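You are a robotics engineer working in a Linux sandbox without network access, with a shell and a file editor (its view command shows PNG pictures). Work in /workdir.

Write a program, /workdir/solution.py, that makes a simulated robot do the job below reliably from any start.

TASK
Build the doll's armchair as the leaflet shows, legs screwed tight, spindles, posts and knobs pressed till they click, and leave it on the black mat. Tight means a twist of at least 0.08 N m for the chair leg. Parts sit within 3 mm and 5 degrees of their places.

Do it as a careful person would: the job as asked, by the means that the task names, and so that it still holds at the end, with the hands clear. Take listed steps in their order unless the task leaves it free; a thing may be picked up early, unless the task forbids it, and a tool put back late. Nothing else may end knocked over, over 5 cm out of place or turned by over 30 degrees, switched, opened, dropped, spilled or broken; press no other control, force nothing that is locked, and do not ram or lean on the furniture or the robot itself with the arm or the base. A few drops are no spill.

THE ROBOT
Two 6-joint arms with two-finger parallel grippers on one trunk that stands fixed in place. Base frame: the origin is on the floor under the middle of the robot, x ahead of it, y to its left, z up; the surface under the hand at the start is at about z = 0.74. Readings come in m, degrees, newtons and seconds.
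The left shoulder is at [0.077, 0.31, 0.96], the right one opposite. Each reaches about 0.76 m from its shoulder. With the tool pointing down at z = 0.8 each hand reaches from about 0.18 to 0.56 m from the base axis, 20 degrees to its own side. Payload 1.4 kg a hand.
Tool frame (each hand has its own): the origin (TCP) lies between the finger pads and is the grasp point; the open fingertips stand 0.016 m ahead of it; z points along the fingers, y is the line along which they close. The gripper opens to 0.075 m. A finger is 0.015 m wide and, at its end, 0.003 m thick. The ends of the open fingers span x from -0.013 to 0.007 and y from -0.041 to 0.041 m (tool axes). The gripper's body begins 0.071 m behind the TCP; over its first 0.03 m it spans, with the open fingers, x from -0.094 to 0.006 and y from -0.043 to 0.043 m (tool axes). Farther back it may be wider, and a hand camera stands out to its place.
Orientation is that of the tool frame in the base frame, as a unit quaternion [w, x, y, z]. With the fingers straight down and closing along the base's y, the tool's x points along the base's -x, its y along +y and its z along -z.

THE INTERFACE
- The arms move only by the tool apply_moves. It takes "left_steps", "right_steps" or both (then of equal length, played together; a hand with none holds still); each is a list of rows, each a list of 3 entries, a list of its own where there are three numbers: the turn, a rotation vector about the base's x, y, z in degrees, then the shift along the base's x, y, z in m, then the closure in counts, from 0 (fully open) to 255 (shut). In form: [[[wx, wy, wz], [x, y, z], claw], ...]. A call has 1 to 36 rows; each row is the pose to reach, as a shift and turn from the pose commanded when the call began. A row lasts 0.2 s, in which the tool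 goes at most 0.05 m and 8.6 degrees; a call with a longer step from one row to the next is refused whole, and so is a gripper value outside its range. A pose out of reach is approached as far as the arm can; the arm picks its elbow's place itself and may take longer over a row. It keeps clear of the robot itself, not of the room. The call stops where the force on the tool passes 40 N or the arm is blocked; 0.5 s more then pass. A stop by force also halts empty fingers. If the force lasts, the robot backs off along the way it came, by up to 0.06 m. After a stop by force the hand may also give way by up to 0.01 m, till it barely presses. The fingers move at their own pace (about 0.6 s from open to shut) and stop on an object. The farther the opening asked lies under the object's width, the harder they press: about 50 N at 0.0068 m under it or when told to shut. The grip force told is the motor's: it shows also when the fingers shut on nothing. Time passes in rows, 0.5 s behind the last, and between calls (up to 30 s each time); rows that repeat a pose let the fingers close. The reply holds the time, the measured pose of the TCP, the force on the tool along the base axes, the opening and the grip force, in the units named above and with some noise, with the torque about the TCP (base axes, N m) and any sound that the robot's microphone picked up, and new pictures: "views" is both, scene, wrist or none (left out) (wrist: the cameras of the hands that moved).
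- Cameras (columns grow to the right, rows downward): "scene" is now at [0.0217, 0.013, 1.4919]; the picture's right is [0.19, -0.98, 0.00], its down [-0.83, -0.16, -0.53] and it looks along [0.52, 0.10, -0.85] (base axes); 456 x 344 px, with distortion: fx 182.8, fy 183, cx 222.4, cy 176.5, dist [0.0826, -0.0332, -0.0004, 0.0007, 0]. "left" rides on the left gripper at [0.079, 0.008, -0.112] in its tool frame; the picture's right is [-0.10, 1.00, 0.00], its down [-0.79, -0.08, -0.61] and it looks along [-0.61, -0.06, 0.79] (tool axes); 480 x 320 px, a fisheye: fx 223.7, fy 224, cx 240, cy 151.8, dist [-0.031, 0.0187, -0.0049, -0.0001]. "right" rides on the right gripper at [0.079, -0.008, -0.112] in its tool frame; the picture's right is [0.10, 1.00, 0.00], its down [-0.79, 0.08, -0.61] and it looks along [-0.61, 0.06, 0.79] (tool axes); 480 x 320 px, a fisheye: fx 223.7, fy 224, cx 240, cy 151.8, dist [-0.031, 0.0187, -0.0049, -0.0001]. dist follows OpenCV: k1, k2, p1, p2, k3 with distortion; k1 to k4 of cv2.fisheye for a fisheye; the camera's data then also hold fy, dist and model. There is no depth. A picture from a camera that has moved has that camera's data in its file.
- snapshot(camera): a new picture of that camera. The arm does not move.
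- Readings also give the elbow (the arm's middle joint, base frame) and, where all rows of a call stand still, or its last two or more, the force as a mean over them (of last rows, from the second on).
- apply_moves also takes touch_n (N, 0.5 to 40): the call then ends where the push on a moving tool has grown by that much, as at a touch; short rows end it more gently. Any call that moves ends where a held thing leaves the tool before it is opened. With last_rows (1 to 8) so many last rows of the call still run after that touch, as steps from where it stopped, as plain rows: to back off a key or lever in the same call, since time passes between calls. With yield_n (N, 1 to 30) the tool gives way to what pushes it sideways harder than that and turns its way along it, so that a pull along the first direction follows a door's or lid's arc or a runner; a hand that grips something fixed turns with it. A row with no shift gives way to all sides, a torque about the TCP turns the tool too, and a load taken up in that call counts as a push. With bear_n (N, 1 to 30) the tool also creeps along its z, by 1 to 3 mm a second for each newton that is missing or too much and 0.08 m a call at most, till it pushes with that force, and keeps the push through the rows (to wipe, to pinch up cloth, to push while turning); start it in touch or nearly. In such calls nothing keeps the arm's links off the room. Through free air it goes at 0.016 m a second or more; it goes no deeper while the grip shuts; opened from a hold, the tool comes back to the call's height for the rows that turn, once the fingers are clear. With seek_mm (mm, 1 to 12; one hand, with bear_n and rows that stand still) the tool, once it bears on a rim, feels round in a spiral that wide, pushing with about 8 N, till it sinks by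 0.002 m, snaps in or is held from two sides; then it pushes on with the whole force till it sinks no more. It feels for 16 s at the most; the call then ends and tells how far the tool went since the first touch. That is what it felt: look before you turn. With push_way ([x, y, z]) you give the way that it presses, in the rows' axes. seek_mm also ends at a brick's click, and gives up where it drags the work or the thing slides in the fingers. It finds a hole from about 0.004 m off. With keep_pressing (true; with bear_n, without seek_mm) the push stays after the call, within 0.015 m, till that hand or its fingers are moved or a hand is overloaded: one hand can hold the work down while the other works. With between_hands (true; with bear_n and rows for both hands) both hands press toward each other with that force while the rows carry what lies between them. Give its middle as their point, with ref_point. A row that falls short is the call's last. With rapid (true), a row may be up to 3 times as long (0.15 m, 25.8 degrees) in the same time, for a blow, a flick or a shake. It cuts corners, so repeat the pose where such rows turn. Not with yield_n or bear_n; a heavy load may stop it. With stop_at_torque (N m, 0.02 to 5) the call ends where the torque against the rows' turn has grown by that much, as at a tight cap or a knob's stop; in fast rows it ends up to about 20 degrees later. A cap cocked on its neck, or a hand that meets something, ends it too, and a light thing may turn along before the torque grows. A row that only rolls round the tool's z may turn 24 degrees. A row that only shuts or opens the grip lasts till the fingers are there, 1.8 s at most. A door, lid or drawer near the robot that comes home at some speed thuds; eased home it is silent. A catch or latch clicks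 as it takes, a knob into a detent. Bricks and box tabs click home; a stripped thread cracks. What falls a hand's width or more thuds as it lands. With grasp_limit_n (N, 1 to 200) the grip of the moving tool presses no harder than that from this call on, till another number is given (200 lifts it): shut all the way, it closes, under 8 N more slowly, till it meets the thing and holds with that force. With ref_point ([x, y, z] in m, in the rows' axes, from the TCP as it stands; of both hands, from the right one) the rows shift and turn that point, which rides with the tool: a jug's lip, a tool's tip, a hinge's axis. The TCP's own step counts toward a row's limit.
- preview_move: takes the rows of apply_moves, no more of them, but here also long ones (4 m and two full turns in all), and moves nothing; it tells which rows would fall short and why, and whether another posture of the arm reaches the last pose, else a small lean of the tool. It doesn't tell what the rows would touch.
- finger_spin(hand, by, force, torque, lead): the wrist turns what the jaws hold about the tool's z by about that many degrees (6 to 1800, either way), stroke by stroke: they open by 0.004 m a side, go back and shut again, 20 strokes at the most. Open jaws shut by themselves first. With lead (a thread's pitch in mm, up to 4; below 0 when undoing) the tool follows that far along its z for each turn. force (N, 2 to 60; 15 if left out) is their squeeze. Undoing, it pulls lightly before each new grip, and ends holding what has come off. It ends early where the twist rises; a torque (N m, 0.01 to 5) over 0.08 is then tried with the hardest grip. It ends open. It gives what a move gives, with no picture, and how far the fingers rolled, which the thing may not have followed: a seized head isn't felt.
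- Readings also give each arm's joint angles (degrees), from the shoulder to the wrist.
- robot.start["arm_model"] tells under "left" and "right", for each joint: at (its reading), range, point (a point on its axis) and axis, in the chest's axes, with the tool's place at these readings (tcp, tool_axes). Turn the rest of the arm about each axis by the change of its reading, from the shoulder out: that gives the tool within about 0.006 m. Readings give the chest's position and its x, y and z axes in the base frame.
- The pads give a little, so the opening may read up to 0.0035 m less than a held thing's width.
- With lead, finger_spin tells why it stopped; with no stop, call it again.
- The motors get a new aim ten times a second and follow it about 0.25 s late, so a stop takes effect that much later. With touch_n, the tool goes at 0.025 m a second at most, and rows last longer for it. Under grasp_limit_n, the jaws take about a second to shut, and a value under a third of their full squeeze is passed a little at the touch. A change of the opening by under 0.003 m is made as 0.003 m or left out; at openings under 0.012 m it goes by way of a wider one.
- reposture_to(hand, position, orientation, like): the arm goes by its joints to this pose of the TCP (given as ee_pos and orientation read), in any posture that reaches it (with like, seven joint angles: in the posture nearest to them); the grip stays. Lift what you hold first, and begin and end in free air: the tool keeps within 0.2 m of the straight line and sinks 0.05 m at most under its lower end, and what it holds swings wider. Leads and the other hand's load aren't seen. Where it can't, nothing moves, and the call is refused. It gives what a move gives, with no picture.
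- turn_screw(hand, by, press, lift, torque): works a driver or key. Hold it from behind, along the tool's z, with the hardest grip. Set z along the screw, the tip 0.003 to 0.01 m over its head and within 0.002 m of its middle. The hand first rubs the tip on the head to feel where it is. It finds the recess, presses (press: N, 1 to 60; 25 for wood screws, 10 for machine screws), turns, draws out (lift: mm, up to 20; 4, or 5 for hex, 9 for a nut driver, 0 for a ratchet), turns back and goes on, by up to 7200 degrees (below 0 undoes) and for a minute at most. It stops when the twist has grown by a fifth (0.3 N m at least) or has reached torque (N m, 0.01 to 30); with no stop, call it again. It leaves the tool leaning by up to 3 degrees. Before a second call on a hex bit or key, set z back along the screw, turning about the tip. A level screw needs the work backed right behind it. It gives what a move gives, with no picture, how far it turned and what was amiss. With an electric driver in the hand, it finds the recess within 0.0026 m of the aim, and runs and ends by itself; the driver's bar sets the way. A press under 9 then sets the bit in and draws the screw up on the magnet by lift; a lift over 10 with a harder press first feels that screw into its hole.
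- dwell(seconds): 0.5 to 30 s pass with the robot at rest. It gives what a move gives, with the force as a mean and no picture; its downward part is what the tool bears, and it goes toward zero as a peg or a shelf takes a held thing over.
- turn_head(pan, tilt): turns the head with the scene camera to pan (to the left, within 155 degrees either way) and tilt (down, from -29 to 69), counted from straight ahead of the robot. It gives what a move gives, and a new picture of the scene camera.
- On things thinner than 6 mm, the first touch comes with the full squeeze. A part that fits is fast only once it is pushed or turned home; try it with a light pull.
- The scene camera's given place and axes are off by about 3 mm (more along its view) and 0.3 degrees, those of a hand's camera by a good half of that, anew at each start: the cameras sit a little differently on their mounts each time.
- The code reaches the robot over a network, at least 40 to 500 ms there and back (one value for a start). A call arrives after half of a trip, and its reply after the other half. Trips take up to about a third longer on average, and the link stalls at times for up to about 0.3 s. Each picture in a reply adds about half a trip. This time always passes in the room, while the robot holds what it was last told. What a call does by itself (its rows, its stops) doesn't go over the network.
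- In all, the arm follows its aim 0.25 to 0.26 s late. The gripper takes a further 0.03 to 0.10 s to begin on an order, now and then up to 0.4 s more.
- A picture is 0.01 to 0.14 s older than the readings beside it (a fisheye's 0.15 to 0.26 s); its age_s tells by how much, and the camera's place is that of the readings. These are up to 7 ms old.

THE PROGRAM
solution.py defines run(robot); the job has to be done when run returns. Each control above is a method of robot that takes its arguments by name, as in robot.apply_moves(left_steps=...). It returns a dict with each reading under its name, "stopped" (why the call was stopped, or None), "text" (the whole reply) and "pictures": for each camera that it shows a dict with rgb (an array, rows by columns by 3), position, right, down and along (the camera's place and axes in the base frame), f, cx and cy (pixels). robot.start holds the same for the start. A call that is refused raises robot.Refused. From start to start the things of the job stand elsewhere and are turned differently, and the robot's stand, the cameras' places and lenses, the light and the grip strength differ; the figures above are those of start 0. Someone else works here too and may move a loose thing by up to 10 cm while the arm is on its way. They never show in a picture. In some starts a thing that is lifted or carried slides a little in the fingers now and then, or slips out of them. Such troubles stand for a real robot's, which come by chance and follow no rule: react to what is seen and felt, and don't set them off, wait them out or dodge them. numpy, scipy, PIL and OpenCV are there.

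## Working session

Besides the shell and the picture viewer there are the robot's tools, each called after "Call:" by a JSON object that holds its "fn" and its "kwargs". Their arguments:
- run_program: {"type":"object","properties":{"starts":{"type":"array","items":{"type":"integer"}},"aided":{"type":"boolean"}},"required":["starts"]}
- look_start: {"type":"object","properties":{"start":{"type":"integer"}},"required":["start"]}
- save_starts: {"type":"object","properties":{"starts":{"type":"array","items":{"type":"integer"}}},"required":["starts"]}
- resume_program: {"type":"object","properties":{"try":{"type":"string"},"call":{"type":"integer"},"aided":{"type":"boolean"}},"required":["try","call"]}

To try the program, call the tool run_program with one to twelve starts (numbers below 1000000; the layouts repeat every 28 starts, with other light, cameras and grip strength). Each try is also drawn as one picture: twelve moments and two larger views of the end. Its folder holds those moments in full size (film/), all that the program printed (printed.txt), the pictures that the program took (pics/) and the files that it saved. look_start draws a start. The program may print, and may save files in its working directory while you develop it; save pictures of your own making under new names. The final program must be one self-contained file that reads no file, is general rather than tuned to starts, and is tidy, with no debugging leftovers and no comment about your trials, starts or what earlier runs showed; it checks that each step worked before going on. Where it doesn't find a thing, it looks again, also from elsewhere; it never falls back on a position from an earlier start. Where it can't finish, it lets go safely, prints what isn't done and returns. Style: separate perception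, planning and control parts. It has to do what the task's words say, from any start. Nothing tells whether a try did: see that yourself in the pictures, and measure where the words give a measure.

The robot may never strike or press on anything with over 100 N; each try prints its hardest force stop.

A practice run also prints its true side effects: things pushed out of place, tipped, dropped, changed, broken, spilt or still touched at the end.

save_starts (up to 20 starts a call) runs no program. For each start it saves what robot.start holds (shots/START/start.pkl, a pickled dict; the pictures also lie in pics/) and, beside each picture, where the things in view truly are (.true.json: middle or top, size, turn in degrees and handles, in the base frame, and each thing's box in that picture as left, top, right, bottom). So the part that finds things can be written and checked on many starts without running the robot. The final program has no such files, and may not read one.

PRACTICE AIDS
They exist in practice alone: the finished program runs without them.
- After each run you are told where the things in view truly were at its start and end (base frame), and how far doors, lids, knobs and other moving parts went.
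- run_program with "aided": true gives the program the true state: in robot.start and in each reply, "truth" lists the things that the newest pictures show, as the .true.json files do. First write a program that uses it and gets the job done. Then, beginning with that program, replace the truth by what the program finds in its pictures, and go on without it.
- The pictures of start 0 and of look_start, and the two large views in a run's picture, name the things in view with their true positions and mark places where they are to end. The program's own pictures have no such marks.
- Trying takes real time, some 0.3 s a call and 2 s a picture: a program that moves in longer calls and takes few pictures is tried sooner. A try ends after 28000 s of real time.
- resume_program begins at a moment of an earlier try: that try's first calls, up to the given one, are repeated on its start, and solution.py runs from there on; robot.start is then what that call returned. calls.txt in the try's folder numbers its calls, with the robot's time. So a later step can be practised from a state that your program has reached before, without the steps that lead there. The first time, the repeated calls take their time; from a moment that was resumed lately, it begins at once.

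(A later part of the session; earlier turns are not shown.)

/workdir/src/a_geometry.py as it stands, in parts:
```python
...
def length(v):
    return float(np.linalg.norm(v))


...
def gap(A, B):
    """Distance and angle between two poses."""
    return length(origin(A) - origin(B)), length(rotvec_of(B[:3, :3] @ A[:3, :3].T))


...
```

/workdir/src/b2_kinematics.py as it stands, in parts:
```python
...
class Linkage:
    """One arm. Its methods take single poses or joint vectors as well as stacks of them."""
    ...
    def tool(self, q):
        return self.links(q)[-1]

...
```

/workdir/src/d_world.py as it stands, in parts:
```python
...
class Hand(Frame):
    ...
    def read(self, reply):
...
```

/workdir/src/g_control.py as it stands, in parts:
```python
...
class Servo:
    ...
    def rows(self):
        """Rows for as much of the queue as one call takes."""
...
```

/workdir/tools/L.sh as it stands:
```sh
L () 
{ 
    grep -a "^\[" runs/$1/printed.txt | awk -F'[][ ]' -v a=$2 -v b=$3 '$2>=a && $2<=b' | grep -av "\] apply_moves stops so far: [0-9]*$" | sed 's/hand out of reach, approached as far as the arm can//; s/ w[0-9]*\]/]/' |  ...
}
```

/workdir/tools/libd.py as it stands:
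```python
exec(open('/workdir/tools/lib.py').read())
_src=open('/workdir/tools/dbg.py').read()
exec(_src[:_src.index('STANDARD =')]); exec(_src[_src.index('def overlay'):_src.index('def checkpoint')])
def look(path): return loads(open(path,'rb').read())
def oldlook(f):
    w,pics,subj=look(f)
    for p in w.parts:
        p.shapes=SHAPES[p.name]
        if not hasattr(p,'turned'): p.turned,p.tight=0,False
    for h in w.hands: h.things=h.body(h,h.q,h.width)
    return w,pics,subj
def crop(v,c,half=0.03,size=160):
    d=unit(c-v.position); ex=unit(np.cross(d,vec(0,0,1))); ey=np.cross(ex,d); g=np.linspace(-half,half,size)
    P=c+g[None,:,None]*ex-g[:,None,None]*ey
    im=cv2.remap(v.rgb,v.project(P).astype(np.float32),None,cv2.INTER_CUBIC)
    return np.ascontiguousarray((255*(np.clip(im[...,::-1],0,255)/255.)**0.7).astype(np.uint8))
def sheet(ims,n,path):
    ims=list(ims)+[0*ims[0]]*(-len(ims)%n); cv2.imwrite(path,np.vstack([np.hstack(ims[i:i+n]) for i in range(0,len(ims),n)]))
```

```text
start 33: the program ran to its end; ended at 1591 s after 664 calls; force stops 0; side effects: none; picture: runs/017_start33/film.png
truly, at the start (base frame, m): black mat top [0.38, -0.012, 0.742], turned -90.0 degrees; chair seat middle [0.365, -0.015, 0.757], turned 82.0 degrees; chair arm middle [0.295, 0.216, 0.747], turned -33.0 degrees; chair arm middle [0.534, 0.04, 0.747], turned 173.0 degrees; crest rail middle [0.273, -0.333, 0.753], turned 57.0 degrees; chair leg middle [0.49, 0.327, 0.796], turned 90.0 degrees; chair leg middle [0.49, 0.271, 0.796], turned 90.0 degrees; chair leg middle [0.49, 0.215, 0.796], turned 90.0 degrees; chair leg middle [0.49, 0.159, 0.796], turned 90.0 degrees; dark back spindle middle [0.38, -0.202, 0.826], turned -90.0 degrees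; dark back spindle middle [0.38, -0.247, 0.826], turned -90.0 degrees; dark back spindle middle [0.38, -0.293, 0.826], turned -90.0 degrees; tall back post middle [0.49, -0.296, 0.84], turned -90.0 degrees; tall back post middle [0.49, -0.345, 0.84], turned -90.0 degrees; short arm post middle [0.49, -0.2, 0.789], turned -90.0 degrees; short arm post middle [0.49, -0.248, 0.789], turned -90.0 degrees
truly, at the end (base frame, m): black mat top [0.38, -0.012, 0.742], turned -90.0 degrees; chair seat middle [0.392, -0.012, 0.846], turned -165.0 degrees; chair arm middle [0.295, 0.216, 0.747], turned -33.0 degrees; chair arm middle [0.358, 0.349, 0.747], turned -89.0 degrees; crest rail middle [0.273, -0.333, 0.753], turned 57.0 degrees; chair leg middle [0.316, 0.025, 0.792], turned -150.0 degrees; chair leg middle [0.439, 0.058, 0.792], turned -180.0 degrees; chair leg middle [0.345, -0.085, 0.792], turned 165.0 degrees; chair leg middle [0.469, -0.052, 0.792], turned -179.0 degrees; dark back spindle middle [0.434, -0.055, 0.926], turned -136.0 degrees; dark back spindle middle [0.405, -0.063, 0.926], turned -62.0 degrees; dark back spindle middle [0.376, -0.071, 0.926], turned -75.0 degrees; tall back post middle [0.467, -0.047, 0.94], turned -15.0 degrees; tall back post middle [0.343, -0.079, 0.94], turned -75.0 degrees; short arm post middle [0.445, 0.038, 0.889], turned -75.0 degrees; short arm post middle [0.321, 0.006, 0.889], turned -72.0 degrees
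-5.1  2.1] [-0.7 -0.5  0. ]
[652 1563s w2278] apply_moves left hand out of reach, approached as far as the arm can: row 1 (row 1: the arm would meet the robot's body; short by 0.007 m and 1.0 degrees)
Trouble: the left hand was stopped: out of reach, approached as far as the arm can: row 1 (row 1: the arm would meet the robot's body; short by 0.007 m and 1.0 degrees)
[652 1563s w2278] ## TROUBLE the left hand was stopped: out of reach, approached as far as the arm can: row 1 (row 1: the arm would meet the robot's body; short by 0.007 m and 1.0 degrees) check < travel < take < take_as_planned < pick_up < bring < mount < persist
[655 1567s w2281] left [0.278  0.1706 0.8243] q [ -50.    7.  137.   40.   35. -111.] lag [-0.3 -0.2 -0.4  0.3 -0.5  0.4] F [ 0.3  0.5 -2.2] M [ 0.01 -0.06 -0.07] w 41.7 miss [-0.8 -1.6  1. ] [-0.4  0.   0.1]
[656 1571s w2288] apply_moves left hand out of reach, approached as far as the arm can: row 5 (row 5: the arm would meet the robot's body; short by 0.009 m and 2.0 degrees)
Trouble: the left hand was stopped: out of reach, approached as far as the arm can: row 5 (row 5: the arm would meet the robot's body; short by 0.009 m and 2.0 degrees)
[656 1571s w2288] ## TROUBLE the left hand was stopped: out of reach, approached as far as the arm can: row 5 (row 5: the arm would meet the robot's body; short by 0.009 m and 2.0 degrees) check < travel < take < take_as_planned < pick_up < bring < mount < persist
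[659 1575s w2290] apply_moves left hand out of reach, approached as far as the arm can: row 3 (row 3: the arm would meet the robot's body; short by 0.004 m and 0.0 degrees)
[659 1575s w2290] left [0.2805 0.1787 0.8034] q [ -48.   10.  139.   34.   35. -109.] lag [-0.2  0.2 -0.  -0.  -0.4  0.4] F [ 1.  -0.8 -0.2] M [-0.01 -0.04  0.  ] w 41.7 miss [  9.9  15.5 -86.9] [0.2 0.4 0. ]
Trouble: the left hand was stopped: out of reach, approached as far as the arm can: row 3 (row 3: the arm would meet the robot's body; short by 0.004 m and 0.0 degrees)
[659 1575s w2290] ## GIVING UP the left hand was stopped: out of reach, approached as far as the arm can: row 3 (row 3: the arm would meet the robot's body; short by 0.004 m and 0.0 degrees)
[661 1582s w2295] left [0.2685 0.1633 0.8945] q [ -52.   -1.  127.   60.   34. -113.] lag [-0.6  0.3 -0.4  0.3 -0.3 -0.3] F [ 0.7  0.7 -1.8] M [ 0.05 -0.03  0.  ] w 41.7 miss [-1.  -0.8  2.9] [-0.8  0.2 -0.1]
[664 1591s w2302] ## undone ['2 x arm', '1 x crest', '2 x knob']
[664 1591s w2302] ## END cpu 107

start 42: the program ran to its end; ended at 2916 s after 1144 calls; force stops 2, the hardest at 40 N; side effects: none; picture: runs/017_start42/film.png
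truly, at the start (base frame, m): black mat top [0.43, 0.088, 0.742], turned -90.0 degrees; chair seat middle [0.417, 0.093, 0.757], turned 99.0 degrees; chair arm middle [0.285, 0.384, 0.747], turned 42.0 degrees; chair arm middle [0.412, 0.507, 0.747], turned -113.0 degrees; crest rail middle [0.291, -0.209, 0.753], turned 90.0 degrees; chair leg middle [0.54, 0.427, 0.796], turned 90.0 degrees; chair leg middle [0.54, 0.371, 0.796], turned 90.0 degrees; chair leg middle [0.54, 0.315, 0.796], turned 90.0 degrees; chair leg middle [0.54, 0.259, 0.796], turned 90.0 degrees; dark back spindle middle [0.43, -0.102, 0.826], turned -90.0 degrees; dark back spindle middle [0.43, -0.147, 0.826], turned -90.0 degrees; dark back spindle middle [0.43, -0.193, 0.826], turned -90.0 degrees; tall back post middle [0.54, -0.196, 0.84], turned -90.0 degrees; tall back post middle [0.54, -0.245, 0.84], turned -90.0 degrees; short arm post middle [0.54, -0.1, 0.789], turned -90.0 degrees; short arm post middle [0.54, -0.148, 0.789], turned -90.0 degrees
truly, at the end (base frame, m): chair seat middle [0.421, 0.067, 0.846], turned -26.0 degrees; chair arm middle [0.481, 0.044, 0.922], turned -26.0 degrees; chair arm middle [0.365, 0.099, 0.922], turned -26.0 degrees; crest rail middle [0.444, 0.115, 1.007], turned 154.0 degrees; chair leg middle [0.455, -0.011, 0.792], turned -25.0 degrees; chair leg middle [0.339, 0.045, 0.792], turned -52.0 degrees; chair leg middle [0.389, 0.148, 0.792], turned -41.0 degrees; dark back spindle middle [0.471, 0.102, 0.926], turned -65.0 degrees; dark back spindle middle [0.444, 0.115, 0.926], turned -72.0 degrees; dark back spindle middle [0.417, 0.128, 0.926], turned -59.0 degrees; tall back post middle [0.502, 0.087, 0.94], turned -12.0 degrees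; tall back post middle [0.386, 0.142, 0.94], turned -40.0 degrees; short arm post middle [0.463, 0.007, 0.889], turned -41.0 degrees; short arm post middle [0.348, 0.063, 0.889], turned -42.0 degrees; acorn knob middle [0.502, 0.087, 1.034], turned 67.0 degrees; acorn knob middle [0.386, 0.142, 1.034], turned 143.0 degrees
[ 0.7  2.1 -0.1]
[1118 2856s w4072] look 0.85/482 0.86/462 | l  r[ 0.18  0.24 -0.32] t[ 1.6 -0.7 -0.6] | r  r[-0.   -0.06 -0.  ] t[-0.1 -0.3 -0. ] | knob 0.61 r[-0.93  0.05  0.  ] t[-0.2  0.   2. ] | seat 0.84 r[-0.05 -0.16 -0.12] t[0.6 0.1 0. ]
Trouble: the knob is not home
[1118 2856s w4072] ## TROUBLE the knob is not home verify < insert < mount < persist
[1123 2866s w4080] look 0.94/221 | l  r[ 0.06 -0.01  0.03] t[ 0.3 -0.1  0. ] | knob 0.73 r[ 0.12 -0.03 -0.  ] t[ 0.1  0.1 -0. ]
[1124 2869s w4081] left [0.36   0.1562 1.0567] q [-26. -18. 110.  39.  -1.  -1.] lag [ 0.  -0.2  0.7  0.1  0.1  1. ] F [0.6 0.6 2. ] M [-0.06  0.08 -0.04] w 36.6 miss [-0.5  1.6 -1.1] [0.5 0.2 0.1]
[1125 2869s w4083] look 0.95/188 | l  r[-0.05  0.01  0.02] t[0.  0.2 0.3] | knob 0.79 r[ 0.18 -0.36 -0.  ] t[ 0.1  0.1 -0.1]
[1126 2872s w4085] left [0.3785 0.145  1.0375] q [-26. -15. 113.  32.  -1.  -2.] lag [ 0.1 -0.2  0.8  0.2 -0.1  0.4] F [-0.3  1.1  1.2] M [0.06 0.01 0.01] w 36.6 miss [-0.3 -0.4  0.2] [0.  0.1 0. ]
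[1126 2872s w4085]   settle True [-0.3 -0.4  0.2]
[1127 2874s w4087] ##  took left  knob held [0.385 0.142 1.035] x-26 z[-0.01  0.01  1.  ] lean 45 w 17.7
[1128 2876s w4092] left [0.3791 0.1453 1.0363] q [-26. -15. 113.  32.  -0.  -1.] lag [-0.   0.1  0.8  0.5  0.4  1. ] F [-0.6 -0.2  3.4] M [ 0.    0.09 -0.05] w 17.7 miss [0.7 0.1 2.3] [-0.2 -0.5 -0.1]
[1128 2876s w4092]   rel knob pins [[0.7, 0.4, 1.4]] tilt [ 0.1 -0.5 -0.1] F [-0.6 -0.2  3.4] click False
[1129 2878s w4098] ##   push 4.0 knob pins [[0.4, -0.1, 0.6]] tilt [ 0.1 -0.4 -0.2] F [ 0.  -0.1  6.6] click False 
[1130 2880s w4103] ##   push 8.0 knob pins [[-0.0, -0.4, -0.3]] tilt [ 0.2 -0.3 -0.3] F [-0.5  0.4 10.3] click False 
[1131 2884s w4111] ##   push 12.0 knob pins [[-1.6, -0.7, -2.1]] tilt [ 0.3  0.3 -0.4] F [-0.1 -0.2 14.2] click False 
[1132 2887s w4119] apply_moves heard: snap
[1132 2887s w4119] ##   push 16.0 knob pins [[-2.6, -1.1, -7.0]] tilt [ 0.2  1.2 -0.3] F [ 0.5  0.4 15.7] click True 
[1133 2889s w4124] ##   push None knob pins [[0.4, -1.0, -0.8]] tilt [ 0.2 -0.2 -0.3] F [-1.1  1.5  1.3] click True 
[1135 2894s w4128] left [0.3447 0.1614 1.0734] q [-27. -22. 110.  42.   0.  -1.] lag [ 0.1 -0.9 -1.   1.8  0.1  0.8] F [ 0.3  1.2 -1.7] M [-0.04 -0.05  0.01] w 29.7 miss [-0.7  1.3  1.4] [-0.2 -0.6  0.1]
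[1135 2894s w4128] CHECKPOINT ## mounted knob
[1142 2912s w4143] look 0.84/846 | seat 0.74 r[0.05 0.   0.1 ] t[ 1.5 -0.8  0.1]
[1144 2916s w4146] ## undone []
[1144 2916s w4146] ## END cpu 275
```

```bash
cd /workdir; cat /tmp/mockall.txt | cut -c1-140; for s in 31 35 36 37 38 46 47 51 53 29 33 42; do echo "== $s"; grep -a "## TROUBLE" runs/017_start$s/printed.txt | sed 's/ w[0-9]*\] ## TROUBLE/]/' | cut -c1-170; done
```

```text
      6 Trouble: a straight move is out of the right hand's reach
      1 Giving up: a straight move is out of the right hand's reach
      1 Not done: 1 x crest, 2 x knob
      1 start 0: robot 1039s calls 476 pics 136 cpu 86 takes 17 true mounted 13 yaw -15 [-0.033  0.022]
      6 Trouble: a straight move is out of the right hand's reach
      1 Giving up: a straight move is out of the right hand's reach
      1 Not done: 1 x crest, 2 x knob
      1 start 1: robot 1015s calls 476 pics 142 cpu 75 takes 16 true mounted 13 yaw -75 [-0.011 -0.023]
      1 start 2: robot 1122s calls 532 pics 165 cpu 118 takes 20 true mounted 16 yaw -75 [-0.001 -0.012]
      1 start 3: robot 1292s calls 598 pics 167 cpu 231 takes 24 true mounted 16 yaw -30 [-0.011  0.   ]
      6 Trouble: a straight move is out of the right hand's reach
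      1 Giving up: a straight move is out of the right hand's reach
      1 Not done: 1 x crest, 2 x knob
      1 start 4: robot 1012s calls 499 pics 150 cpu 91 takes 18 true mounted 13 yaw -45 [0.011 0.011]
      1 start 5: robot 1092s calls 517 pics 159 cpu 73 takes 19 true mounted 16 yaw -75 [ 0.011 -0.001]
      6 Trouble: a straight move is out of the right hand's reach
      1 Giving up: a straight move is out of the right hand's reach
      1 Not done: 1 x crest, 2 x knob
      1 start 6: robot 912s calls 450 pics 138 cpu 64 takes 15 true mounted 13 yaw -45 [ 0.011 -0.011]
      1 start 7: robot 1230s calls 588 pics 175 cpu 186 takes 23 true mounted 16 yaw -45 [ 0.011 -0.001]
      1 start 8: robot 1108s calls 527 pics 161 cpu 122 takes 19 true mounted 16 yaw -75 [-0.001 -0.011]
      6 Trouble: a straight move is out of the right hand's reach
      1 Giving up: a straight move is out of the right hand's reach
      1 Not done: 1 x crest, 2 x knob
      1 start 9: robot 925s calls 450 pics 135 cpu 76 takes 15 true mounted 13 yaw -45 [ 0.011 -0.012]
      1 start 10: robot 1162s calls 546 pics 165 cpu 155 takes 20 true mounted 16 yaw -75 [-0.012  0.011]
      6 Trouble: a straight move is out of the right hand's reach
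      1 Giving up: a straight move is out of the right hand's reach
      1 Not done: 1 x crest, 2 x knob
      1 start 11: robot 978s calls 466 pics 140 cpu 79 takes 16 true mounted 13 yaw -75 [ 0.011 -0.023]
      6 Trouble: a straight move is out of the right hand's reach
      1 Giving up: a straight move is out of the right hand's reach
      1 Not done: 1 x crest, 2 x knob
      1 start 12: robot 1046s calls 497 pics 148 cpu 82 takes 17 true mounted 13 yaw -60 [ 0.    -0.011]
      9 Trouble: a straight move is out of the right hand's reach
      1 Giving up: a straight move is out of the right hand's reach
      1 Not done: 1 x crest, 2 x knob
      1 start 13: robot 1073s calls 518 pics 153 cpu 127 takes 18 true mounted 13 yaw -75 [-0.001 -0.011]
      1 start 14: robot 1176s calls 569 pics 169 cpu 118 takes 22 true mounted 16 yaw -45 [-0.    -0.001]
      6 Trouble: a straight move is out of the right hand's reach
      1 Giving up: a straight move is out of the right hand's reach
      1 Not done: 1 x crest, 2 x knob
      1 start 15: robot 1006s calls 486 pics 146 cpu 54 takes 17 true mounted 13 yaw -45 [-0. -0.]
      1 start 16: robot 1223s calls 563 pics 163 cpu 136 takes 22 true mounted 16 yaw -30 [-0.011  0.   ]
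      1 start 17: robot 1094s calls 518 pics 154 cpu 89 takes 19 true mounted 16 yaw -30 [-0.011  0.   ]
      1 start 18: robot 1172s calls 554 pics 167 cpu 146 takes 21 true mounted 16 yaw -75 [-0.011 -0.001]
      6 Trouble: a straight move is out of the right hand's reach
      1 Giving up: a straight move is out of the right hand's reach
      1 Not done: 1 x crest, 2 x knob
      1 start 19: robot 963s calls 460 pics 142 cpu 62 takes 16 true mounted 13 yaw -75 [ 0.011 -0.023]
      6 Trouble: a straight move is out of the right hand's reach
      1 Giving up: a straight move is out of the right hand's reach
      1 Not done: 1 x crest, 2 x knob
      1 start 20: robot 959s calls 459 pics 132 cpu 67 takes 16 true mounted 13 yaw -30 [-0.011  0.   ]
      1 start 21: robot 1142s calls 537 pics 157 cpu 105 takes 21 true mounted 16 yaw -30 [-0.011  0.001]
      1 Trouble: the crest is not home
      1 start 22: robot 1228s calls 561 pics 165 cpu 152 takes 22 true mounted 16 yaw 0 [-0.033 -0.022]
      1 start 23: robot 1280s calls 585 pics 172 cpu 155 takes 23 true mounted 16 yaw -60 [-0.    -0.012]
      1 start 24: robot 1294s calls 598 pics 174 cpu 222 takes 23 true mounted 16 yaw -15 [-0.011  0.   ]
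      6 Trouble: a straight move is out of the right hand's reach
      1 Giving up: a straight move is out of the right hand's reach
      1 Not done: 1 x crest, 2 x knob
      1 start 25: robot 1110s calls 506 pics 144 cpu 104 takes 19 true mounted 13 yaw 0 [-0.022 -0.011]
      6 Trouble: a straight move is out of the right hand's reach
      1 Giving up: a straight move is out of the right hand's reach
      1 Not done: 1 x crest, 2 x knob
      1 start 26: robot 1011s calls 483 pics 146 cpu 81 takes 17 true mounted 13 yaw -45 [-0. -0.]
      1 start 27: robot 1066s calls 509 pics 153 cpu 73 takes 19 true mounted 16 yaw -45 [0. 0.]
== 31
[866 2239s] the knob is not home verify < insert < mount < persist
[938 2412s] the knob is not home verify < insert < mount < persist
== 35
[793 1753s] the right hand was stopped: out of reach, approached as far as the arm can: row 3 (row 3: the arm would meet the other arm; short by 0.01 m and 4.0 degrees) c
[846 1865s] the knob is not where it should be check < glide < put_down < set_down < bring < mount < persist
[890 1980s] no way to bring the knob to its place plan_carry < bring < mount < persist
[892 1986s] no way to bring the knob to its place plan_carry < bring < mount < persist
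[894 1991s] no way to bring the knob to its place plan_carry < bring < mount < persist
[896 1996s] no way to bring the knob to its place plan_carry < bring < mount < persist
== 36
[633 1467s] the short post is not where it should be look < verify < insert < mount < persist
[723 1722s] the left hand was stopped: out of reach, approached as far as the arm can: row 3 (row 3: the arm would meet the robot's body; short by 0.004 m and 0.0 degrees
[870 2048s] the knob is not home verify < insert < mount < persist
[895 2106s] the knob is not home verify < insert < mount < persist
[919 2156s] the knob is not home verify < insert < mount < persist
[971 2261s] the knob is not home verify < insert < mount < persist
== 37
[811 2028s] the knob is not home verify < insert < mount < persist
== 38
[740 1481s] the knob is not home verify < insert < mount < persist
== 46
[828 1838s] the knob cannot be fitted in this grip present < mount < persist
[874 1980s] the left hand was stopped: out of reach, approached as far as the arm can: row 2 (row 2: the arm would meet the robot's body; short by 0.005 m and 0.0 degrees
[926 2127s] the knob is not home verify < insert < mount < persist
== 47
[43 129s] the knob is not where it should be check_grip < take < take_as_planned < pick_up < clear_ground < persist
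[635 1553s] the short post does not find its place engage < insert < mount < persist
[676 1647s] the short post does not find its place engage < insert < mount < persist
[904 2205s] the knob is not home verify < insert < mount < persist
== 51
[705 1458s] the short post is not where it should be look < watch < insert < mount < persist
[735 1517s] the short post is not home verify < insert < mount < persist
[957 1973s] the knob is not home verify < insert < mount < persist
[1035 2150s] the knob is not home verify < insert < mount < persist
== 53
[544 1329s] no way to turn the chair over plan_laying < turn_upright < persist
[546 1351s] no way to turn the chair over plan_laying < turn_upright < persist
[548 1360s] no way to turn the chair over plan_laying < turn_upright < persist
[550 1369s] no way to turn the chair over plan_laying < turn_upright < persist
[552 1378s] no way to turn the chair over plan_laying < turn_upright < persist
== 29
[794 1712s] the knob is not home verify < insert < mount < persist
[843 1823s] the knob is not home verify < insert < mount < persist
== 33
[641 1540s] the left hand was stopped: out of reach, approached as far as the arm can: row 26 (row 26: the arm would meet the robot's body; short by 0.006 m and 1.0 degre
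[645 1551s] the left hand was stopped: out of reach, approached as far as the arm can: row 6 (row 6: the arm would meet the robot's body; short by 0.009 m and 1.0 degrees
[648 1556s] the left hand was stopped: out of reach, approached as far as the arm can: row 3 (row 3: the arm would meet the robot's body; short by 0.004 m and 0.0 degrees
[652 1563s] the left hand was stopped: out of reach, approached as far as the arm can: row 1 (row 1: the arm would meet the robot's body; short by 0.007 m and 1.0 degrees
[656 1571s] the left hand was stopped: out of reach, approached as far as the arm can: row 5 (row 5: the arm would meet the robot's body; short by 0.009 m and 2.0 degrees
== 42
[393 1043s] the seat is not where it should be look < lay_down < turn_upright < persist
[430 1158s] the right hand was stopped: stopped in row 5 (right hand): the force on the tool passed its limit at 40 N (the readings are from after the stop); the commande
[438 1180s] the seat is not where it should be look < take < tumble < stand_up < turn_upright < persist
[751 1953s] the arm is not where it should be check < travel < put_down < set_down < bring < mount < persist
[929 2363s] the knob is not where it should be check_grip < take < take_as_planned < pick_up < bring < mount < persist
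[989 2533s] a straight move is out of the right hand's reach glide < glide < engage < insert < mount < persist
[1063 2722s] the knob is not home verify < insert < mount < persist
[1118 2856s] the knob is not home verify < insert < mount < persist
```

```bash
cd /workdir; . tools/L.sh; L 017_start29 780 794 200; echo; L 017_start37 798 811 200; grep -v "^   [a-z]" /tmp/m0.txt | head -5; tail -22 /tmp/m0.txt | cut -c1-120
```

```text
[780 1689s] look 0.75/598 0.83/278 | l  r[-0.03 -0.04  0.02] t[-0.   0.4 -0.1] | r  r[ 0.05  0.05 -0.06] t[ 0.2 -0.  -0.3] | knob 0.73 r[0.8  1.39 0.78] t[-0.5  0.3 -0.3] | seat 0.77 r[-0.02  0.08 -0.
[782 1692s]   settle True knob pins [[-0.3, -0.1, 13.5]] tilt [-0.4  0.   0.2] F [-2.5 -0.4 -0.3] click False
[783 1695s] left [0.4424 0.0841 1.0355] q [-20.  -7. 145. -52. -27.  -1.] lag [ 0.1  1.2  0.3 -0.9 -0.7  0.9] F [-0.6 -1.   1.2] M [ 0.    0.07 -0.05] w 17.7 miss [-0.5  0.3  0.2] [-0.2  0.3  0.2]
[783 1695s]   rel knob pins [[-0.6, -0.2, 5.2]] tilt [-0.3  0.   0.2] F [-0.6 -1.   1.2] click False
[783 1695s] ##  engaged 12.0 knob pins [[-0.6, -0.2, 5.2]] tilt [-0.3  0.   0.2] F [-0.6 -1.   1.2] click False
[784 1697s] left [0.4426 0.084  1.0334] q [-20.  -6. 146. -55. -27.  -1.] lag [ 0.1  1.4  0.2 -0.1 -0.7  0.8] F [-0.3  0.1  3.3] M [0.03 0.15 0.02] w 17.7 miss [-0.3  0.3  4. ] [-0.4 -0.6  0.2]
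[784 1697s]   rel knob pins [[-0.2, 0.1, 3.1]] tilt [ 0.1 -0.8  0.2] F [-0.3  0.1  3.3] click False
[785 1699s] ##   push 4.0 knob pins [[-0.2, 0.1, 1.3]] tilt [ 0.4 -0.6 -0.1] F [-0.1 -0.6  5.5] click False 
[786 1701s] ##   push 8.0 knob pins [[-0.4, -0.0, -0.3]] tilt [ 0.4 -0.4 -0.1] F [-1.7  0.1  9.9] click False 
[787 1704s] apply_moves stopped in row 12 (left hand): the arm was blocked; the commanded pose is now the measured one
[787 1704s] ##   push 12.0 knob pins [[1.0, 0.1, 8.4]] tilt [ 1.5 -2.4 -0.3] F [-1.2  0.7  1.8] click False stopped in row 12 (left hand): the arm was blocked; the commanded pose is now the measured o
[788 1706s] ##   push None knob pins [[0.5, -0.1, 5.7]] tilt [ 1.2 -1.8 -0.4] F [-0.2  0.3  0.5] click False 
[790 1706s] look 0.74/665 0.77/266 | l  r[ 0.03 -0.1  -0.08] t[ 0.6  0.4 -0. ] | r  r[ 0.02  0.11 -0.09] t[0.2 0.2 0.1] | knob 0.56 r[-4.92  0.5   0.5 ] t[ 0.1 -0.7  0.4] | seat 0.76 r[ 0.05  0.17 -0.
[792 1712s] left [0.4062 0.1235 1.0206] q [-13. -16. 156. -53. -34.  -0.] lag [-0.3 -1.   0.1 -1.4 -0.1 -0.5] F [ 2.2 -2.6 -1.4] M [-0.01 -0.05  0.03] w 29.6 miss [ -0.4   2.1 -12.1] [0.8 2.4 0.1]
[794 1712s] look 0.83/664 0.78/268 | l  r[ 0.22 -0.04  0.11] t[ 0.9 -0.  -0.3] | r  r[-0.09  0.02 -0.02] t[ 0.2 -0.2  0.2] | knob 0.71 r[ 0.5  -0.52  0.  ] t[-0.1  0.4  2.7] | seat 0.81 r[-0.04 -0.12 
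[794 1712s] ## TROUBLE the knob is not home verify < insert < mount < persist

[799 1997s]   settle False knob pins [[0.3, 0.4, 18.5]] tilt [-0.7 -0.4 -0.1] F [-4.3  1.6 -0.8] click False
[800 2000s] left [0.5084 0.0559 1.0377] q [-36.  10. 127. -48.  23.   1.] lag [-0.9  1.   1.3 -2.1  0.3  1.1] F [1.5 0.5 1.5] M [0.06 0.04 0.03] w 17.8 miss [-0.9  1.5  5.9] [-0.9 -0.5  0.2]
[800 2000s]   rel knob pins [[-1.2, 1.2, 11.0]] tilt [-0.8 -0.7  0.2] F [1.5 0.5 1.5] click False
[800 2000s] ##   landed 12.0 knob pins [[-1.2, 1.2, 11.0]] tilt [-0.8 -0.7  0.2] F [1.5 0.5 1.5] click False
[802 2009s] left [0.5081 0.0559 1.0286] q [-36.  10. 127. -47.  22.   2.] lag [-0.4  0.1  1.1 -3.1  0.2  0.7] F [ 1.4 -1.3  3.5] M [ 0.07  0.05 -0.02] w 17.8 miss [-1.3  1.6 -5.1] [ 0.5  0.9 -0.3]
[802 2009s]   rel knob pins [[-1.7, 1.2, 1.7]] tilt [ 0.3  1.  -0.3] F [ 1.4 -1.3  3.5] click False
[802 2009s] ##   scrubbed knob pins [[-1.7, 1.2, 1.7]] tilt [ 0.3  1.  -0.3] F [ 1.4 -1.3  3.5] click False
[802 2009s] ##  engaged 12.0 knob pins [[-1.7, 1.2, 1.7]] tilt [ 0.3  1.  -0.3] F [ 1.4 -1.3  3.5] click False
[803 2012s] left [0.5077 0.0555 1.0295] q [-36.  11. 127. -49.  23.   2.] lag [-0.8  1.   1.3 -2.7  0.3  0.8] F [0.4 0.6 1.7] M [ 0.05  0.08 -0.05] w 17.8 miss [-1.7  1.1  3.7] [-0.3 -0.1  0.1]
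[803 2012s]   rel knob pins [[-1.9, 0.6, 2.7]] tilt [-0.3 -0.2  0.1] F [0.4 0.6 1.7] click False
[804 2014s] ##   push 4.0 knob pins [[-1.9, 0.3, 1.0]] tilt [-0.4 -0.4  0.1] F [-0.4  0.3  5.4] click False 
[805 2016s] ##   push 8.0 knob pins [[-2.4, 0.1, -1.4]] tilt [-0.3 -0.2  0.1] F [ 1.2 -0.9  7.1] click False 
[806 2020s] apply_moves stopped in row 12 (left hand): the arm was blocked; the commanded pose is now the measured one
[806 2020s] ##   push 12.0 knob pins [[-0.4, -0.4, 6.5]] tilt [-0.8 -2.2  0.1] F [-1.1  0.1  2.1] click False stopped in row 12 (left hand): the arm was blocked; the commanded pose is now the measured
[807 2022s] ##   push None knob pins [[-1.0, -0.1, 3.1]] tilt [-0.5 -1.4  0.1] F [-0.   0.4  0.3] click False 
[808 2022s] look 0.79/701 | l  r[-0.   -0.14 -0.06] t[0.3 0.2 0.1] | knob 0.72 r[-1.77  4.77 -2.21] t[-0.4 -0.5  0.9] | seat 0.79 r[ 0.01  0.07 -0.05] t[-0.2 -0.6  0.1]
[810 2028s] left [0.455  0.0674 1.0183] q [-40.   2. 140. -53.  27.   2.] lag [-0.4 -1.7  1.1 -3.1  0.1  0.3] F [ 1.9 -0.2 -1.3] M [ 0.   -0.01 -0.06] w 29.8 miss [-2.5 -0.7 -9.3] [ 1.   1.2 -0. ]
[811 2028s] look 0.88/717 | l  r[ 0.04 -0.01  0.09] t[ 0.6 -0.  -0.1] | knob 0.89 r[ 0.01  0.88 -0.  ] t[ 0.  -0.2  3.3] | seat 0.87 r[-0.04 -0.    0.63] t[0.2 0.  0.1]
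[811 2028s] ## TROUBLE the knob is not home verify < insert < mount < persist
Trouble: a straight move is out of the right hand's reach
Trouble: a straight move is out of the right hand's reach
Trouble: a straight move is out of the right hand's reach
Trouble: a straight move is out of the right hand's reach
Trouble: a straight move is out of the right hand's reach
   mount tall post cpu 1 robot 59
   mount tall post cpu 1 robot 54
   mount short post cpu 2 robot 55
   mount short post cpu 2 robot 48
   mount arm cpu 4 robot 64
   put_down arm  cpu 0 robot 13
   mount arm cpu 7 robot 92
   mount crest cpu 4 robot 15
Trouble: a straight move is out of the right hand's reach
   mount crest cpu 4 robot 5
Trouble: a straight move is out of the right hand's reach
   mount crest cpu 4 robot 4
Trouble: a straight move is out of the right hand's reach
   mount crest cpu 4 robot 5
Trouble: a straight move is out of the right hand's reach
   mount crest cpu 4 robot 4
Trouble: a straight move is out of the right hand's reach
   mount crest cpu 4 robot 5
Trouble: a straight move is out of the right hand's reach
Giving up: a straight move is out of the right hand's reach
Not done: 1 x crest, 2 x knob
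start 0: robot 1039s calls 476 pics 136 cpu 86 takes 17 true mounted 13 yaw -15 [-0.033  0.022]
```

```bash
cd /workdir; cat tools/t51.py; cat tools/dbg.py | head -70; cat exp2.py | head -60
```

```text
exec(open('/workdir/tools/libd.py').read())
import glob,sys,pickle
L={s:Linkage(s) for s in ('left','right')}
ok=[];bad=[]
for f in sorted(glob.glob(sys.argv[1]+'*/log.pkl')):
    if 'start7/' in f: continue
    log=pickle.load(open(f,'rb'))
    for i,(n,control,kw,r,sv) in enumerate(log):
        if control!='apply_moves': continue
        side=[k for k in kw if k.endswith('steps')][0][:-6]
        aim,q,load,sure=sv[side]
        if np.abs(load).max()<1.5: continue
        qq=q if not r['stopped'] else log[i-1][4][side][1]
        d,a=gap(L[side].tool(aim),L[side].tool(qq))
        pa=log[i-1][4][side]; d0,a0=gap(L[side].tool(pa[0]),L[side].tool(pa[1]))
        (bad if r['stopped'] else ok).append((d*1000,a,f.split('/')[1][4:],n,np.round(aim-qq).astype(int),'F %.0f'%length(r.get(side+'_mean force',r[side+'_wrist_force'])),'before %.0f mm %.1f'%(d0*1000,a0),'F %.0f'%length(log[i-1][3][side+'_wrist_force']),(r['stopped'] or '')[8:16]))
ok.sort(key=lambda r:-r[0]); bad.sort(key=lambda r:r[0])
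for r in ok[:10]+sorted(ok,key=lambda r:-r[1])[:5]+bad: print('%.0f mm %.1f deg'%r[:2],*r[2:])

# ---------------------------------------------------------------- development hooks
import pickle, time, io, base64, os, sys, traceback
np.set_printoptions(precision=4, suppress=True, linewidth=220)
DBG = dict(n=0, t0=time.time(), log=[], looks=0, t=0.0)
def mm(v, d=1): return (np.asarray(v) * 1e3).round(d)
def tw(T): t = twist_of(T); return f"r{np.degrees(t[:3]).round(2)} t{mm(t[3:])}"
def say(*a): print(f"[{DBG['n']} {DBG['t']:.0f}s w{time.time()-DBG['t0']:.0f}]", *a, flush=True)
STANDARD = ('time_s', 'left_', 'right_', 'chest', 'head pan', 'left joints', 'right joints')
_call = Rig.call
def call(self, control, **kw):
    DBG['n'] += 1
    r = _call(self, control, **kw)
    DBG['t'] = r.get('time_s', DBG['t']); DBG['reply'] = r
    extra = [l for l in r['text'].split('\n') if l and not l.startswith(STANDARD + ('stops so far',)) and control != 'snapshot']
    if extra: say(control, ' | '.join(extra))
    if control != 'snapshot':
        DBG['log'].append((DBG['n'], control, kw, {k: v for k, v in r.items() if k not in ('pictures', 'text')},
            {h.side: (s.aim.copy(), h.q.copy(), s.load(h.q), s.sure) for h, s in self.servos.items()}))
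    return r
Rig.call = call
def overlay(o, sc=2):
    v = o.view; im = (255 * (v.rgb[..., ::-1] / 255.) ** 0.75).astype(np.uint8)
    im = cv2.resize(im, None, fx=sc, fy=sc, interpolation=cv2.INTER_CUBIC)
    if len(o.pixels):
        m, e = o.edges(2); good = np.minimum(2 * m * (np.abs(e) < 1), 1).max(1)
        for u, g in zip(o.pixels, good):
            c = tuple(np.round((u + .5) * sc - .5).astype(int)); cv2.circle(im, c, 1, (0, 255, 255) if g > 0.5 else (255, 0, 255), -1)
    return np.ascontiguousarray(im[::-1, ::-1]) if v.fisheye else im[:640, :]
class _P(pickle.Pickler):
    def persistent_id(s, o):
        if isinstance(o, list) and id(o) in _SH: return ('shapes', _SH[id(o)])
        if isinstance(o, type) and globals().get(o.__name__) is o and o.__module__ == Frame.__module__: return ('class', o.__name__)
        if o is DBG.get('robot') and o is not None: return ('robot', '')
class _U(pickle.Unpickler):
    def persistent_load(s, p): return _SHN[p[1]] if p[0] == 'shapes' else globals()[p[1]] if p[0] == 'class' else DBG.get('robot')
_SHN = dict(SHAPES, MAT=MAT, BENCH=BENCH, BORDER=BENCH_BORDER, LEAFLET=LEAFLET, PEDESTAL=PEDESTAL, F1=FINGERS[1], F2=FINGERS[-1], HOUSING=HOUSING, CAMERA=CAMERA, **{f'L{i}': l[2] for i, l in enumerate(LINKS)})
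_SH = {id(v): k for k, v in _SHN.items()}
def dumps(o): f = io.BytesIO(); _P(f).dump(o); return f.getvalue()
def loads(b): return _U(io.BytesIO(b)).load()
def checkpoint(o, label):
    os.makedirs('ck', exist_ok=True); open(f"ck/{DBG['n']:04d}.pkl", 'wb').write(dumps((DBG['n'], o))); say('CHECKPOINT', label)
_track = World.track; _match = World.match
def match(self, views, hands, subjects):
    fr = hands + subjects; before = [f.local for f in fr]
    outs = _match(self, views, hands, subjects); DBG['outs'] = outs
    say('look', ' '.join('%.2f/%d' % o.support() for o in outs), *[f"| {getattr(f,'name',None) or f.side[0]} {'%.2f' % share_found(outs, self.assembly(f)) if f in subjects else ''} {tw(inverse(b)@f.local)}" for f, b in zip(fr, before)])
    return outs
def track(self, pictures, subjects=(), *a, **k):
    os.makedirs('look', exist_ok=True); name = f"look/{DBG['n']:04d}"
    open(name + '.pkl', 'wb').write(dumps((self, pictures, subjects)))
    r = _track(self, pictures, subjects, *a, **k)
    if 'outs' in DBG: cv2.imwrite(name + '.jpg', np.hstack([overlay(o) for o in DBG['outs']]))
    return r
World.track = track; World.match = match
def status(rig, h, T=None):
    s = rig.servos[h]
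    say(h.side, origin(h.T).round(4), 'q', h.q.round(0), 'lag', (s.aim - h.q - s.load(h.q)).round(1), 'F', h.force.round(1), 'M', h.torque, 'w', mm(h.width), '' if T is None else f"miss {mm(origin(h.T)-origin(T))} {rotvec_of(h.T[:3,:3]@T[:3,:3].T).round(1)}")
def develop(robot, fresh, body):
    DBG['robot'] = robot
    try:
        if STATE:
            DBG['n'], o = loads(base64.b64decode(STATE))
        else:
            o = fresh(robot)
        body(o)
    except Exception:
        traceback.print_exc(file=sys.stdout)
    finally:
        pickle.dump(DBG['log'], open('log.pkl', 'wb')); say('END')
import re
def run(robot):
    DBG['robot'] = robot
    job = Job(Rig(robot, World(robot.start))); rig = job.rig; w = job.world
    out = []
    rnd = np.random.default_rng(1)
    def stacks(h, q):
        sp = Space(w, h, bare=True); fr = h.linkage.links(q)
        return [carry_probes(fr[-1], g) for g in sp.groups] + [carry_probes(fr[j] @ p, s[0].probes[:-16:6]) for j, p, s in LINKS[1:]]
    def probe(h, goal, obstacles, label):
        s = rig.servos[h]; base = h.linkage.tool(s.sent)
        path = s.sent + np.linspace(0, 1, 200)[:, None] * (goal - s.sent)
        room = np.min([clearance(st, obstacles, 0.2) for st in stacks(h, path)], axis=0)
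        if room.min() > -0.005 or room[0] < 0.07: return False
        a = np.flatnonzero(room < 0.07)[0]; b = np.flatnonzero(room < -0.005)[0]
        idx = np.r_[np.linspace(0, a, 7)[1:-1], np.linspace(a, b, 30)]
        qs = s.sent + (idx / 199)[:, None] * (goal - s.sent)
        rows = [[rotvec_of(T[:3, :3] @ base[:3, :3].T).tolist(), (origin(T) - origin(base)).tolist(), s.claw] for T in h.linkage.tool(qs)]
        if max(length(r[0]) for r in rows) > 150: return False
        try: text = robot.preview_move(**{h.side + '_steps': rows})['text']
        except robot.Refused as e: say('refused', e); return False
        out.append((label, h.side, qs, w.other(h).q.copy(), h.width, w.other(h).width, text))
        if len(out) < 3: say(text)
        return True
    try:
        for h in w.hands: rig.sweep(h, [h.joints_for(parking(h))], 0.04); rig.set_opening(h, 0.03)
        for h in w.hands:
            n = 0; sg = h.linkage.sign
            rig.sweep(h, [h.joints_for(tool_pose((0.36, 0.2 * sg, 0.92), -20 * sg, 20))], 0.04)
            while n < 90:
                g = h.linkage.joints(tool_pose((rnd.uniform(0.12, 0.26), rnd.uniform(-0.15, 0.45) * sg, rnd.uniform(0.76, 0.9)), rnd.uniform(-130, 60) * sg, rnd.uniform(-15, 50)))
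                if leeway(g) > 3: n += probe(h, g, [w.pedestal], 'body')
            rig.sweep(h, [h.joints_for(parking(h))], 0.04)
        for k in range(8):
            h = w.hands[k % 2]; o = w.other(h); sg = h.linkage.sign
            rig.sweep(h, [h.joints_for(parking(h))], 0.04)
            while True:
                g = o.joints_for(tool_pose((rnd.uniform(0.3, 0.45), rnd.uniform(-0.1, 0.05) * sg, rnd.uniform(0.95, 1.03)), rnd.uniform(10, 80) * sg, rnd.uniform(20, 70)))
                if leeway(g) > 6: break
            rig.sweep(o, [g], 0.04)
            n = 0
            for _ in range(600):
                g = h.linkage.joints(tool_pose(o.position + rnd.uniform(-0.12, 0.12, 3) + (0, 0, 0.05), rnd.uniform(-100, 0) * sg, rnd.uniform(10, 90)))
                if leeway(g) > 3: n += probe(h, g, o.things, 'arm')
                if n >= 20: break
            rig.sweep(o, [o.joints_for(parking(o))], 0.04)
    except Exception:
        say('##', traceback.format_exc())
    pickle.dump(out, open('probe.pkl', 'wb')); say('done', len(out))
```

```bash
cd /workdir; cat > tools/t60.py <<'E'
exec(open('/workdir/tools/libd.py').read())
import glob,sys,pickle
L={s:Linkage(s) for s in ('left','right')}
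R=[]
for f in sorted(glob.glob('runs/017*/log.pkl')+glob.glob('runs/014*/log.pkl')+glob.glob('runs/015*/log.pkl')):
    if '014_start7/' in f: continue
    log=pickle.load(open(f,'rb'))
    for i,(n,control,kw,r,sv) in enumerate(log):
        if control!='apply_moves': continue
        side=[k for k in kw if k.endswith('steps')][0][:-6]; rows=kw[side+'_steps']
        aim,q,load,sure=sv[side]
        if np.abs(load).max()<1.5: continue
        pa=log[i-1][4][side]
        if np.abs(pa[2]).max()<0.5 or gap(L[side].tool(pa[1]),L[side].tool(q))[0]>0.02: continue
        blocked='blocked' in (r['stopped'] or '')
        if r['stopped'] and not blocked: continue
        if np.abs(load).max()<np.abs(pa[2]).max(): continue
        qq=q if not blocked else pa[1]
        d,a=gap(L[side].tool(aim),L[side].tool(qq)); d0,a0=gap(L[side].tool(pa[0]),L[side].tool(pa[1]))
        R.append((blocked,d*1000,a,d0*1000,a0,length(rows[-1][1])*1000,length(rows[-1][0]),len(rows),np.abs(aim-qq).max(),length(log[i-1][3][side+'_wrist_force']),f.split('/')[1][:3]+f.split('/')[1][9:],n,(r['stopped'] or '')[8:17]))
fmt=lambda r:'%d lag %.0fmm %.1fdeg before %.0fmm %.1f call %.0fmm %.1f rows %d maxjoint %.1f Fbefore %.0f %s %d %s'%r
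for r in sorted([r for r in R if r[0]],key=lambda r:r[1]): print(fmt(r))
print()
ok=[r for r in R if not r[0]]
for r in sorted(ok,key=lambda r:-r[1])[:14]+sorted(ok,key=lambda r:-r[5])[:8]: print(fmt(r))
pickle.dump(R,open('/tmp/R.pkl','wb'))
E
python3 tools/t60.py
```

```text
1 lag 86mm 16.9deg before 45mm 8.9 call 41mm 8.1 rows 6 maxjoint 11.6 Fbefore 4 01736 964 in row 6 
1 lag 91mm 17.1deg before 50mm 9.2 call 41mm 7.9 rows 4 maxjoint 11.1 Fbefore 6 0140 909 in row 4 
1 lag 95mm 16.3deg before 52mm 8.2 call 44mm 8.3 rows 6 maxjoint 8.7 Fbefore 6 01751 952 in row 6 
1 lag 101mm 19.7deg before 70mm 13.2 call 32mm 6.5 rows 12 maxjoint 10.9 Fbefore 9 01731 931 in row 12
1 lag 102mm 19.7deg before 74mm 14.1 call 28mm 5.6 rows 12 maxjoint 11.5 Fbefore 9 01736 626 in row 12
1 lag 109mm 18.9deg before 60mm 10.3 call 49mm 8.6 rows 6 maxjoint 12.4 Fbefore 7 01742 1056 in row 6 
1 lag 111mm 22.3deg before 77mm 15.2 call 34mm 7.1 rows 12 maxjoint 14.1 Fbefore 10 01747 897 in row 12
1 lag 113mm 24.1deg before 78mm 16.5 call 36mm 7.6 rows 12 maxjoint 15.6 Fbefore 7 01729 836 in row 12
1 lag 115mm 24.3deg before 89mm 18.5 call 27mm 5.8 rows 4 maxjoint 14.7 Fbefore 10 0140 934 in row 4 
1 lag 121mm 24.8deg before 90mm 18.3 call 31mm 6.5 rows 4 maxjoint 15.2 Fbefore 11 01420 895 in row 4 
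1 lag 121mm 24.1deg before 84mm 16.4 call 38mm 7.7 rows 12 maxjoint 16.1 Fbefore 10 01729 787 in row 12
1 lag 122mm 23.9deg before 83mm 16.1 call 39mm 7.8 rows 4 maxjoint 14.8 Fbefore 10 01420 873 in row 4 
1 lag 123mm 22.8deg before 92mm 16.8 call 31mm 6.0 rows 12 maxjoint 12.4 Fbefore 11 01731 584 in row 12
1 lag 123mm 23.5deg before 83mm 15.7 call 41mm 7.8 rows 12 maxjoint 15.1 Fbefore 7 01751 728 in row 12
1 lag 127mm 27.1deg before 103mm 21.7 call 24mm 5.4 rows 4 maxjoint 15.0 Fbefore 17 01410 829 in row 4 
1 lag 127mm 26.4deg before 97mm 20.0 call 31mm 6.4 rows 12 maxjoint 18.5 Fbefore 12 01736 687 in row 12
1 lag 127mm 21.1deg before 90mm 14.5 call 38mm 6.6 rows 4 maxjoint 11.5 Fbefore 10 01423 639 in row 4 
1 lag 128mm 22.1deg before 98mm 16.6 call 30mm 5.5 rows 12 maxjoint 10.6 Fbefore 12 01737 611 in row 12
1 lag 128mm 25.4deg before 87mm 17.3 call 41mm 8.1 rows 12 maxjoint 18.1 Fbefore 9 01746 919 in row 12
1 lag 128mm 27.6deg before 105mm 22.1 call 24mm 5.5 rows 4 maxjoint 15.3 Fbefore 15 01410 806 in row 4 
1 lag 129mm 25.1deg before 89mm 17.2 call 40mm 7.9 rows 12 maxjoint 17.0 Fbefore 10 01736 863 in row 12
1 lag 131mm 24.1deg before 90mm 16.1 call 42mm 8.0 rows 12 maxjoint 14.4 Fbefore 7 01737 806 in row 12
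1 lag 131mm 25.8deg before 101mm 19.3 call 32mm 6.5 rows 12 maxjoint 14.7 Fbefore 14 01751 605 in row 12
1 lag 132mm 27.1deg before 102mm 20.6 call 31mm 6.5 rows 4 maxjoint 16.6 Fbefore 13 01420 816 in row 4 
1 lag 134mm 25.2deg before 93mm 17.3 call 42mm 8.0 rows 12 maxjoint 16.4 Fbefore 9 01731 861 in row 12
1 lag 135mm 24.9deg before 93mm 16.7 call 43mm 8.2 rows 4 maxjoint 16.0 Fbefore 9 01412 854 in row 4 
1 lag 136mm 28.4deg before 104mm 21.5 call 32mm 6.9 rows 4 maxjoint 18.4 Fbefore 12 01419 770 in row 4 
1 lag 138mm 25.7deg before 94mm 17.3 call 45mm 8.4 rows 12 maxjoint 17.2 Fbefore 9 01751 1028 in row 12
1 lag 138mm 31.1deg before 106mm 24.3 call 32mm 6.8 rows 12 maxjoint 16.0 Fbefore 14 01731 883 in row 12
1 lag 139mm 27.3deg before 101mm 19.8 call 38mm 7.6 rows 4 maxjoint 16.7 Fbefore 9 0143 854 in row 4 
1 lag 140mm 25.5deg before 96mm 17.2 call 44mm 8.3 rows 4 maxjoint 16.3 Fbefore 9 01410 779 in row 4 
1 lag 141mm 25.9deg before 96mm 17.5 call 45mm 8.4 rows 12 maxjoint 17.0 Fbefore 9 01738 733 in row 12
1 lag 142mm 25.7deg before 109mm 19.4 call 33mm 6.3 rows 12 maxjoint 14.1 Fbefore 15 01737 551 in row 12
1 lag 142mm 27.6deg before 114mm 21.8 call 28mm 5.7 rows 4 maxjoint 15.2 Fbefore 13 01412 549 in row 4 
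1 lag 142mm 27.7deg before 109mm 20.7 call 34mm 7.1 rows 12 maxjoint 16.2 Fbefore 13 01737 880 in row 12
1 lag 142mm 26.1deg before 110mm 19.8 call 33mm 6.3 rows 12 maxjoint 15.1 Fbefore 14 01742 638 in row 12
1 lag 143mm 29.2deg before 117mm 23.4 call 27mm 5.8 rows 12 maxjoint 15.3 Fbefore 16 01736 914 in row 12
1 lag 143mm 26.7deg before 128mm 23.7 call 16mm 3.0 rows 12 maxjoint 12.0 Fbefore 30 01751 702 in row 8 
1 lag 145mm 30.1deg before 111mm 22.7 call 35mm 7.4 rows 12 maxjoint 22.1 Fbefore 12 01742 1111 in row 12
1 lag 147mm 28.6deg before 111mm 21.4 call 36mm 7.2 rows 12 maxjoint 17.8 Fbefore 15 01751 1051 in row 12
1 lag 182mm 42.6deg before 164mm 37.8 call 19mm 4.8 rows 12 maxjoint 21.7 Fbefore 31 01736 890 in row 11

0 lag 164mm 37.8deg before 147mm 33.2 call 19mm 4.8 rows 12 maxjoint 19.3 Fbefore 26 01736 889 
0 lag 147mm 33.2deg before 129mm 28.6 call 20mm 4.8 rows 12 maxjoint 16.9 Fbefore 20 01736 888 
0 lag 129mm 28.6deg before 112mm 24.3 call 21mm 4.9 rows 12 maxjoint 14.5 Fbefore 20 01736 887 
0 lag 128mm 23.7deg before 114mm 20.7 call 16mm 3.0 rows 12 maxjoint 10.7 Fbefore 26 01751 701 
0 lag 124mm 24.6deg before 103mm 19.9 call 25mm 5.2 rows 4 maxjoint 12.3 Fbefore 15 0148 628 
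0 lag 122mm 25.0deg before 101mm 20.2 call 25mm 5.3 rows 12 maxjoint 13.4 Fbefore 15 01736 532 
0 lag 122mm 23.5deg before 95mm 18.0 call 28mm 5.8 rows 4 maxjoint 12.4 Fbefore 14 01423 579 
0 lag 121mm 22.7deg before 95mm 17.5 call 28mm 5.6 rows 12 maxjoint 12.0 Fbefore 13 01751 578 
0 lag 119mm 22.6deg before 91mm 17.0 call 30mm 5.8 rows 4 maxjoint 12.7 Fbefore 12 01423 524 
0 lag 117mm 23.4deg before 92mm 17.8 call 28mm 5.9 rows 12 maxjoint 12.0 Fbefore 12 01736 913 
0 lag 116mm 24.1deg before 90mm 18.3 call 27mm 6.2 rows 12 maxjoint 13.3 Fbefore 14 01737 827 
0 lag 115mm 23.8deg before 91mm 18.3 call 28mm 6.0 rows 12 maxjoint 13.8 Fbefore 13 01742 1080 
0 lag 114mm 21.4deg before 88mm 16.3 call 30mm 5.8 rows 4 maxjoint 11.7 Fbefore 9 01412 518 
0 lag 114mm 21.8deg before 87mm 16.4 call 29mm 5.8 rows 4 maxjoint 12.1 Fbefore 11 01412 548 
0 lag 94mm 17.3deg before 52mm 9.2 call 45mm 8.4 rows 6 maxjoint 11.5 Fbefore 5 01751 1027 
0 lag 96mm 17.5deg before 55mm 9.4 call 45mm 8.4 rows 6 maxjoint 11.3 Fbefore 5 01738 732 
0 lag 96mm 17.2deg before 54mm 9.1 call 44mm 8.3 rows 4 maxjoint 10.7 Fbefore 6 01410 778 
0 lag 93mm 16.7deg before 52mm 8.7 call 43mm 8.2 rows 4 maxjoint 10.3 Fbefore 3 01412 853 
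0 lag 90mm 16.1deg before 50mm 8.3 call 43mm 8.0 rows 6 maxjoint 9.1 Fbefore 5 01737 805 
0 lag 93mm 17.3deg before 54mm 9.5 call 42mm 8.0 rows 6 maxjoint 11.2 Fbefore 6 01731 860 
0 lag 87mm 17.3deg before 48mm 9.7 call 42mm 8.1 rows 6 maxjoint 12.5 Fbefore 7 01746 918 
0 lag 83mm 15.7deg before 44mm 8.1 call 41mm 7.8 rows 6 maxjoint 9.8 Fbefore 5 01751 727 
```

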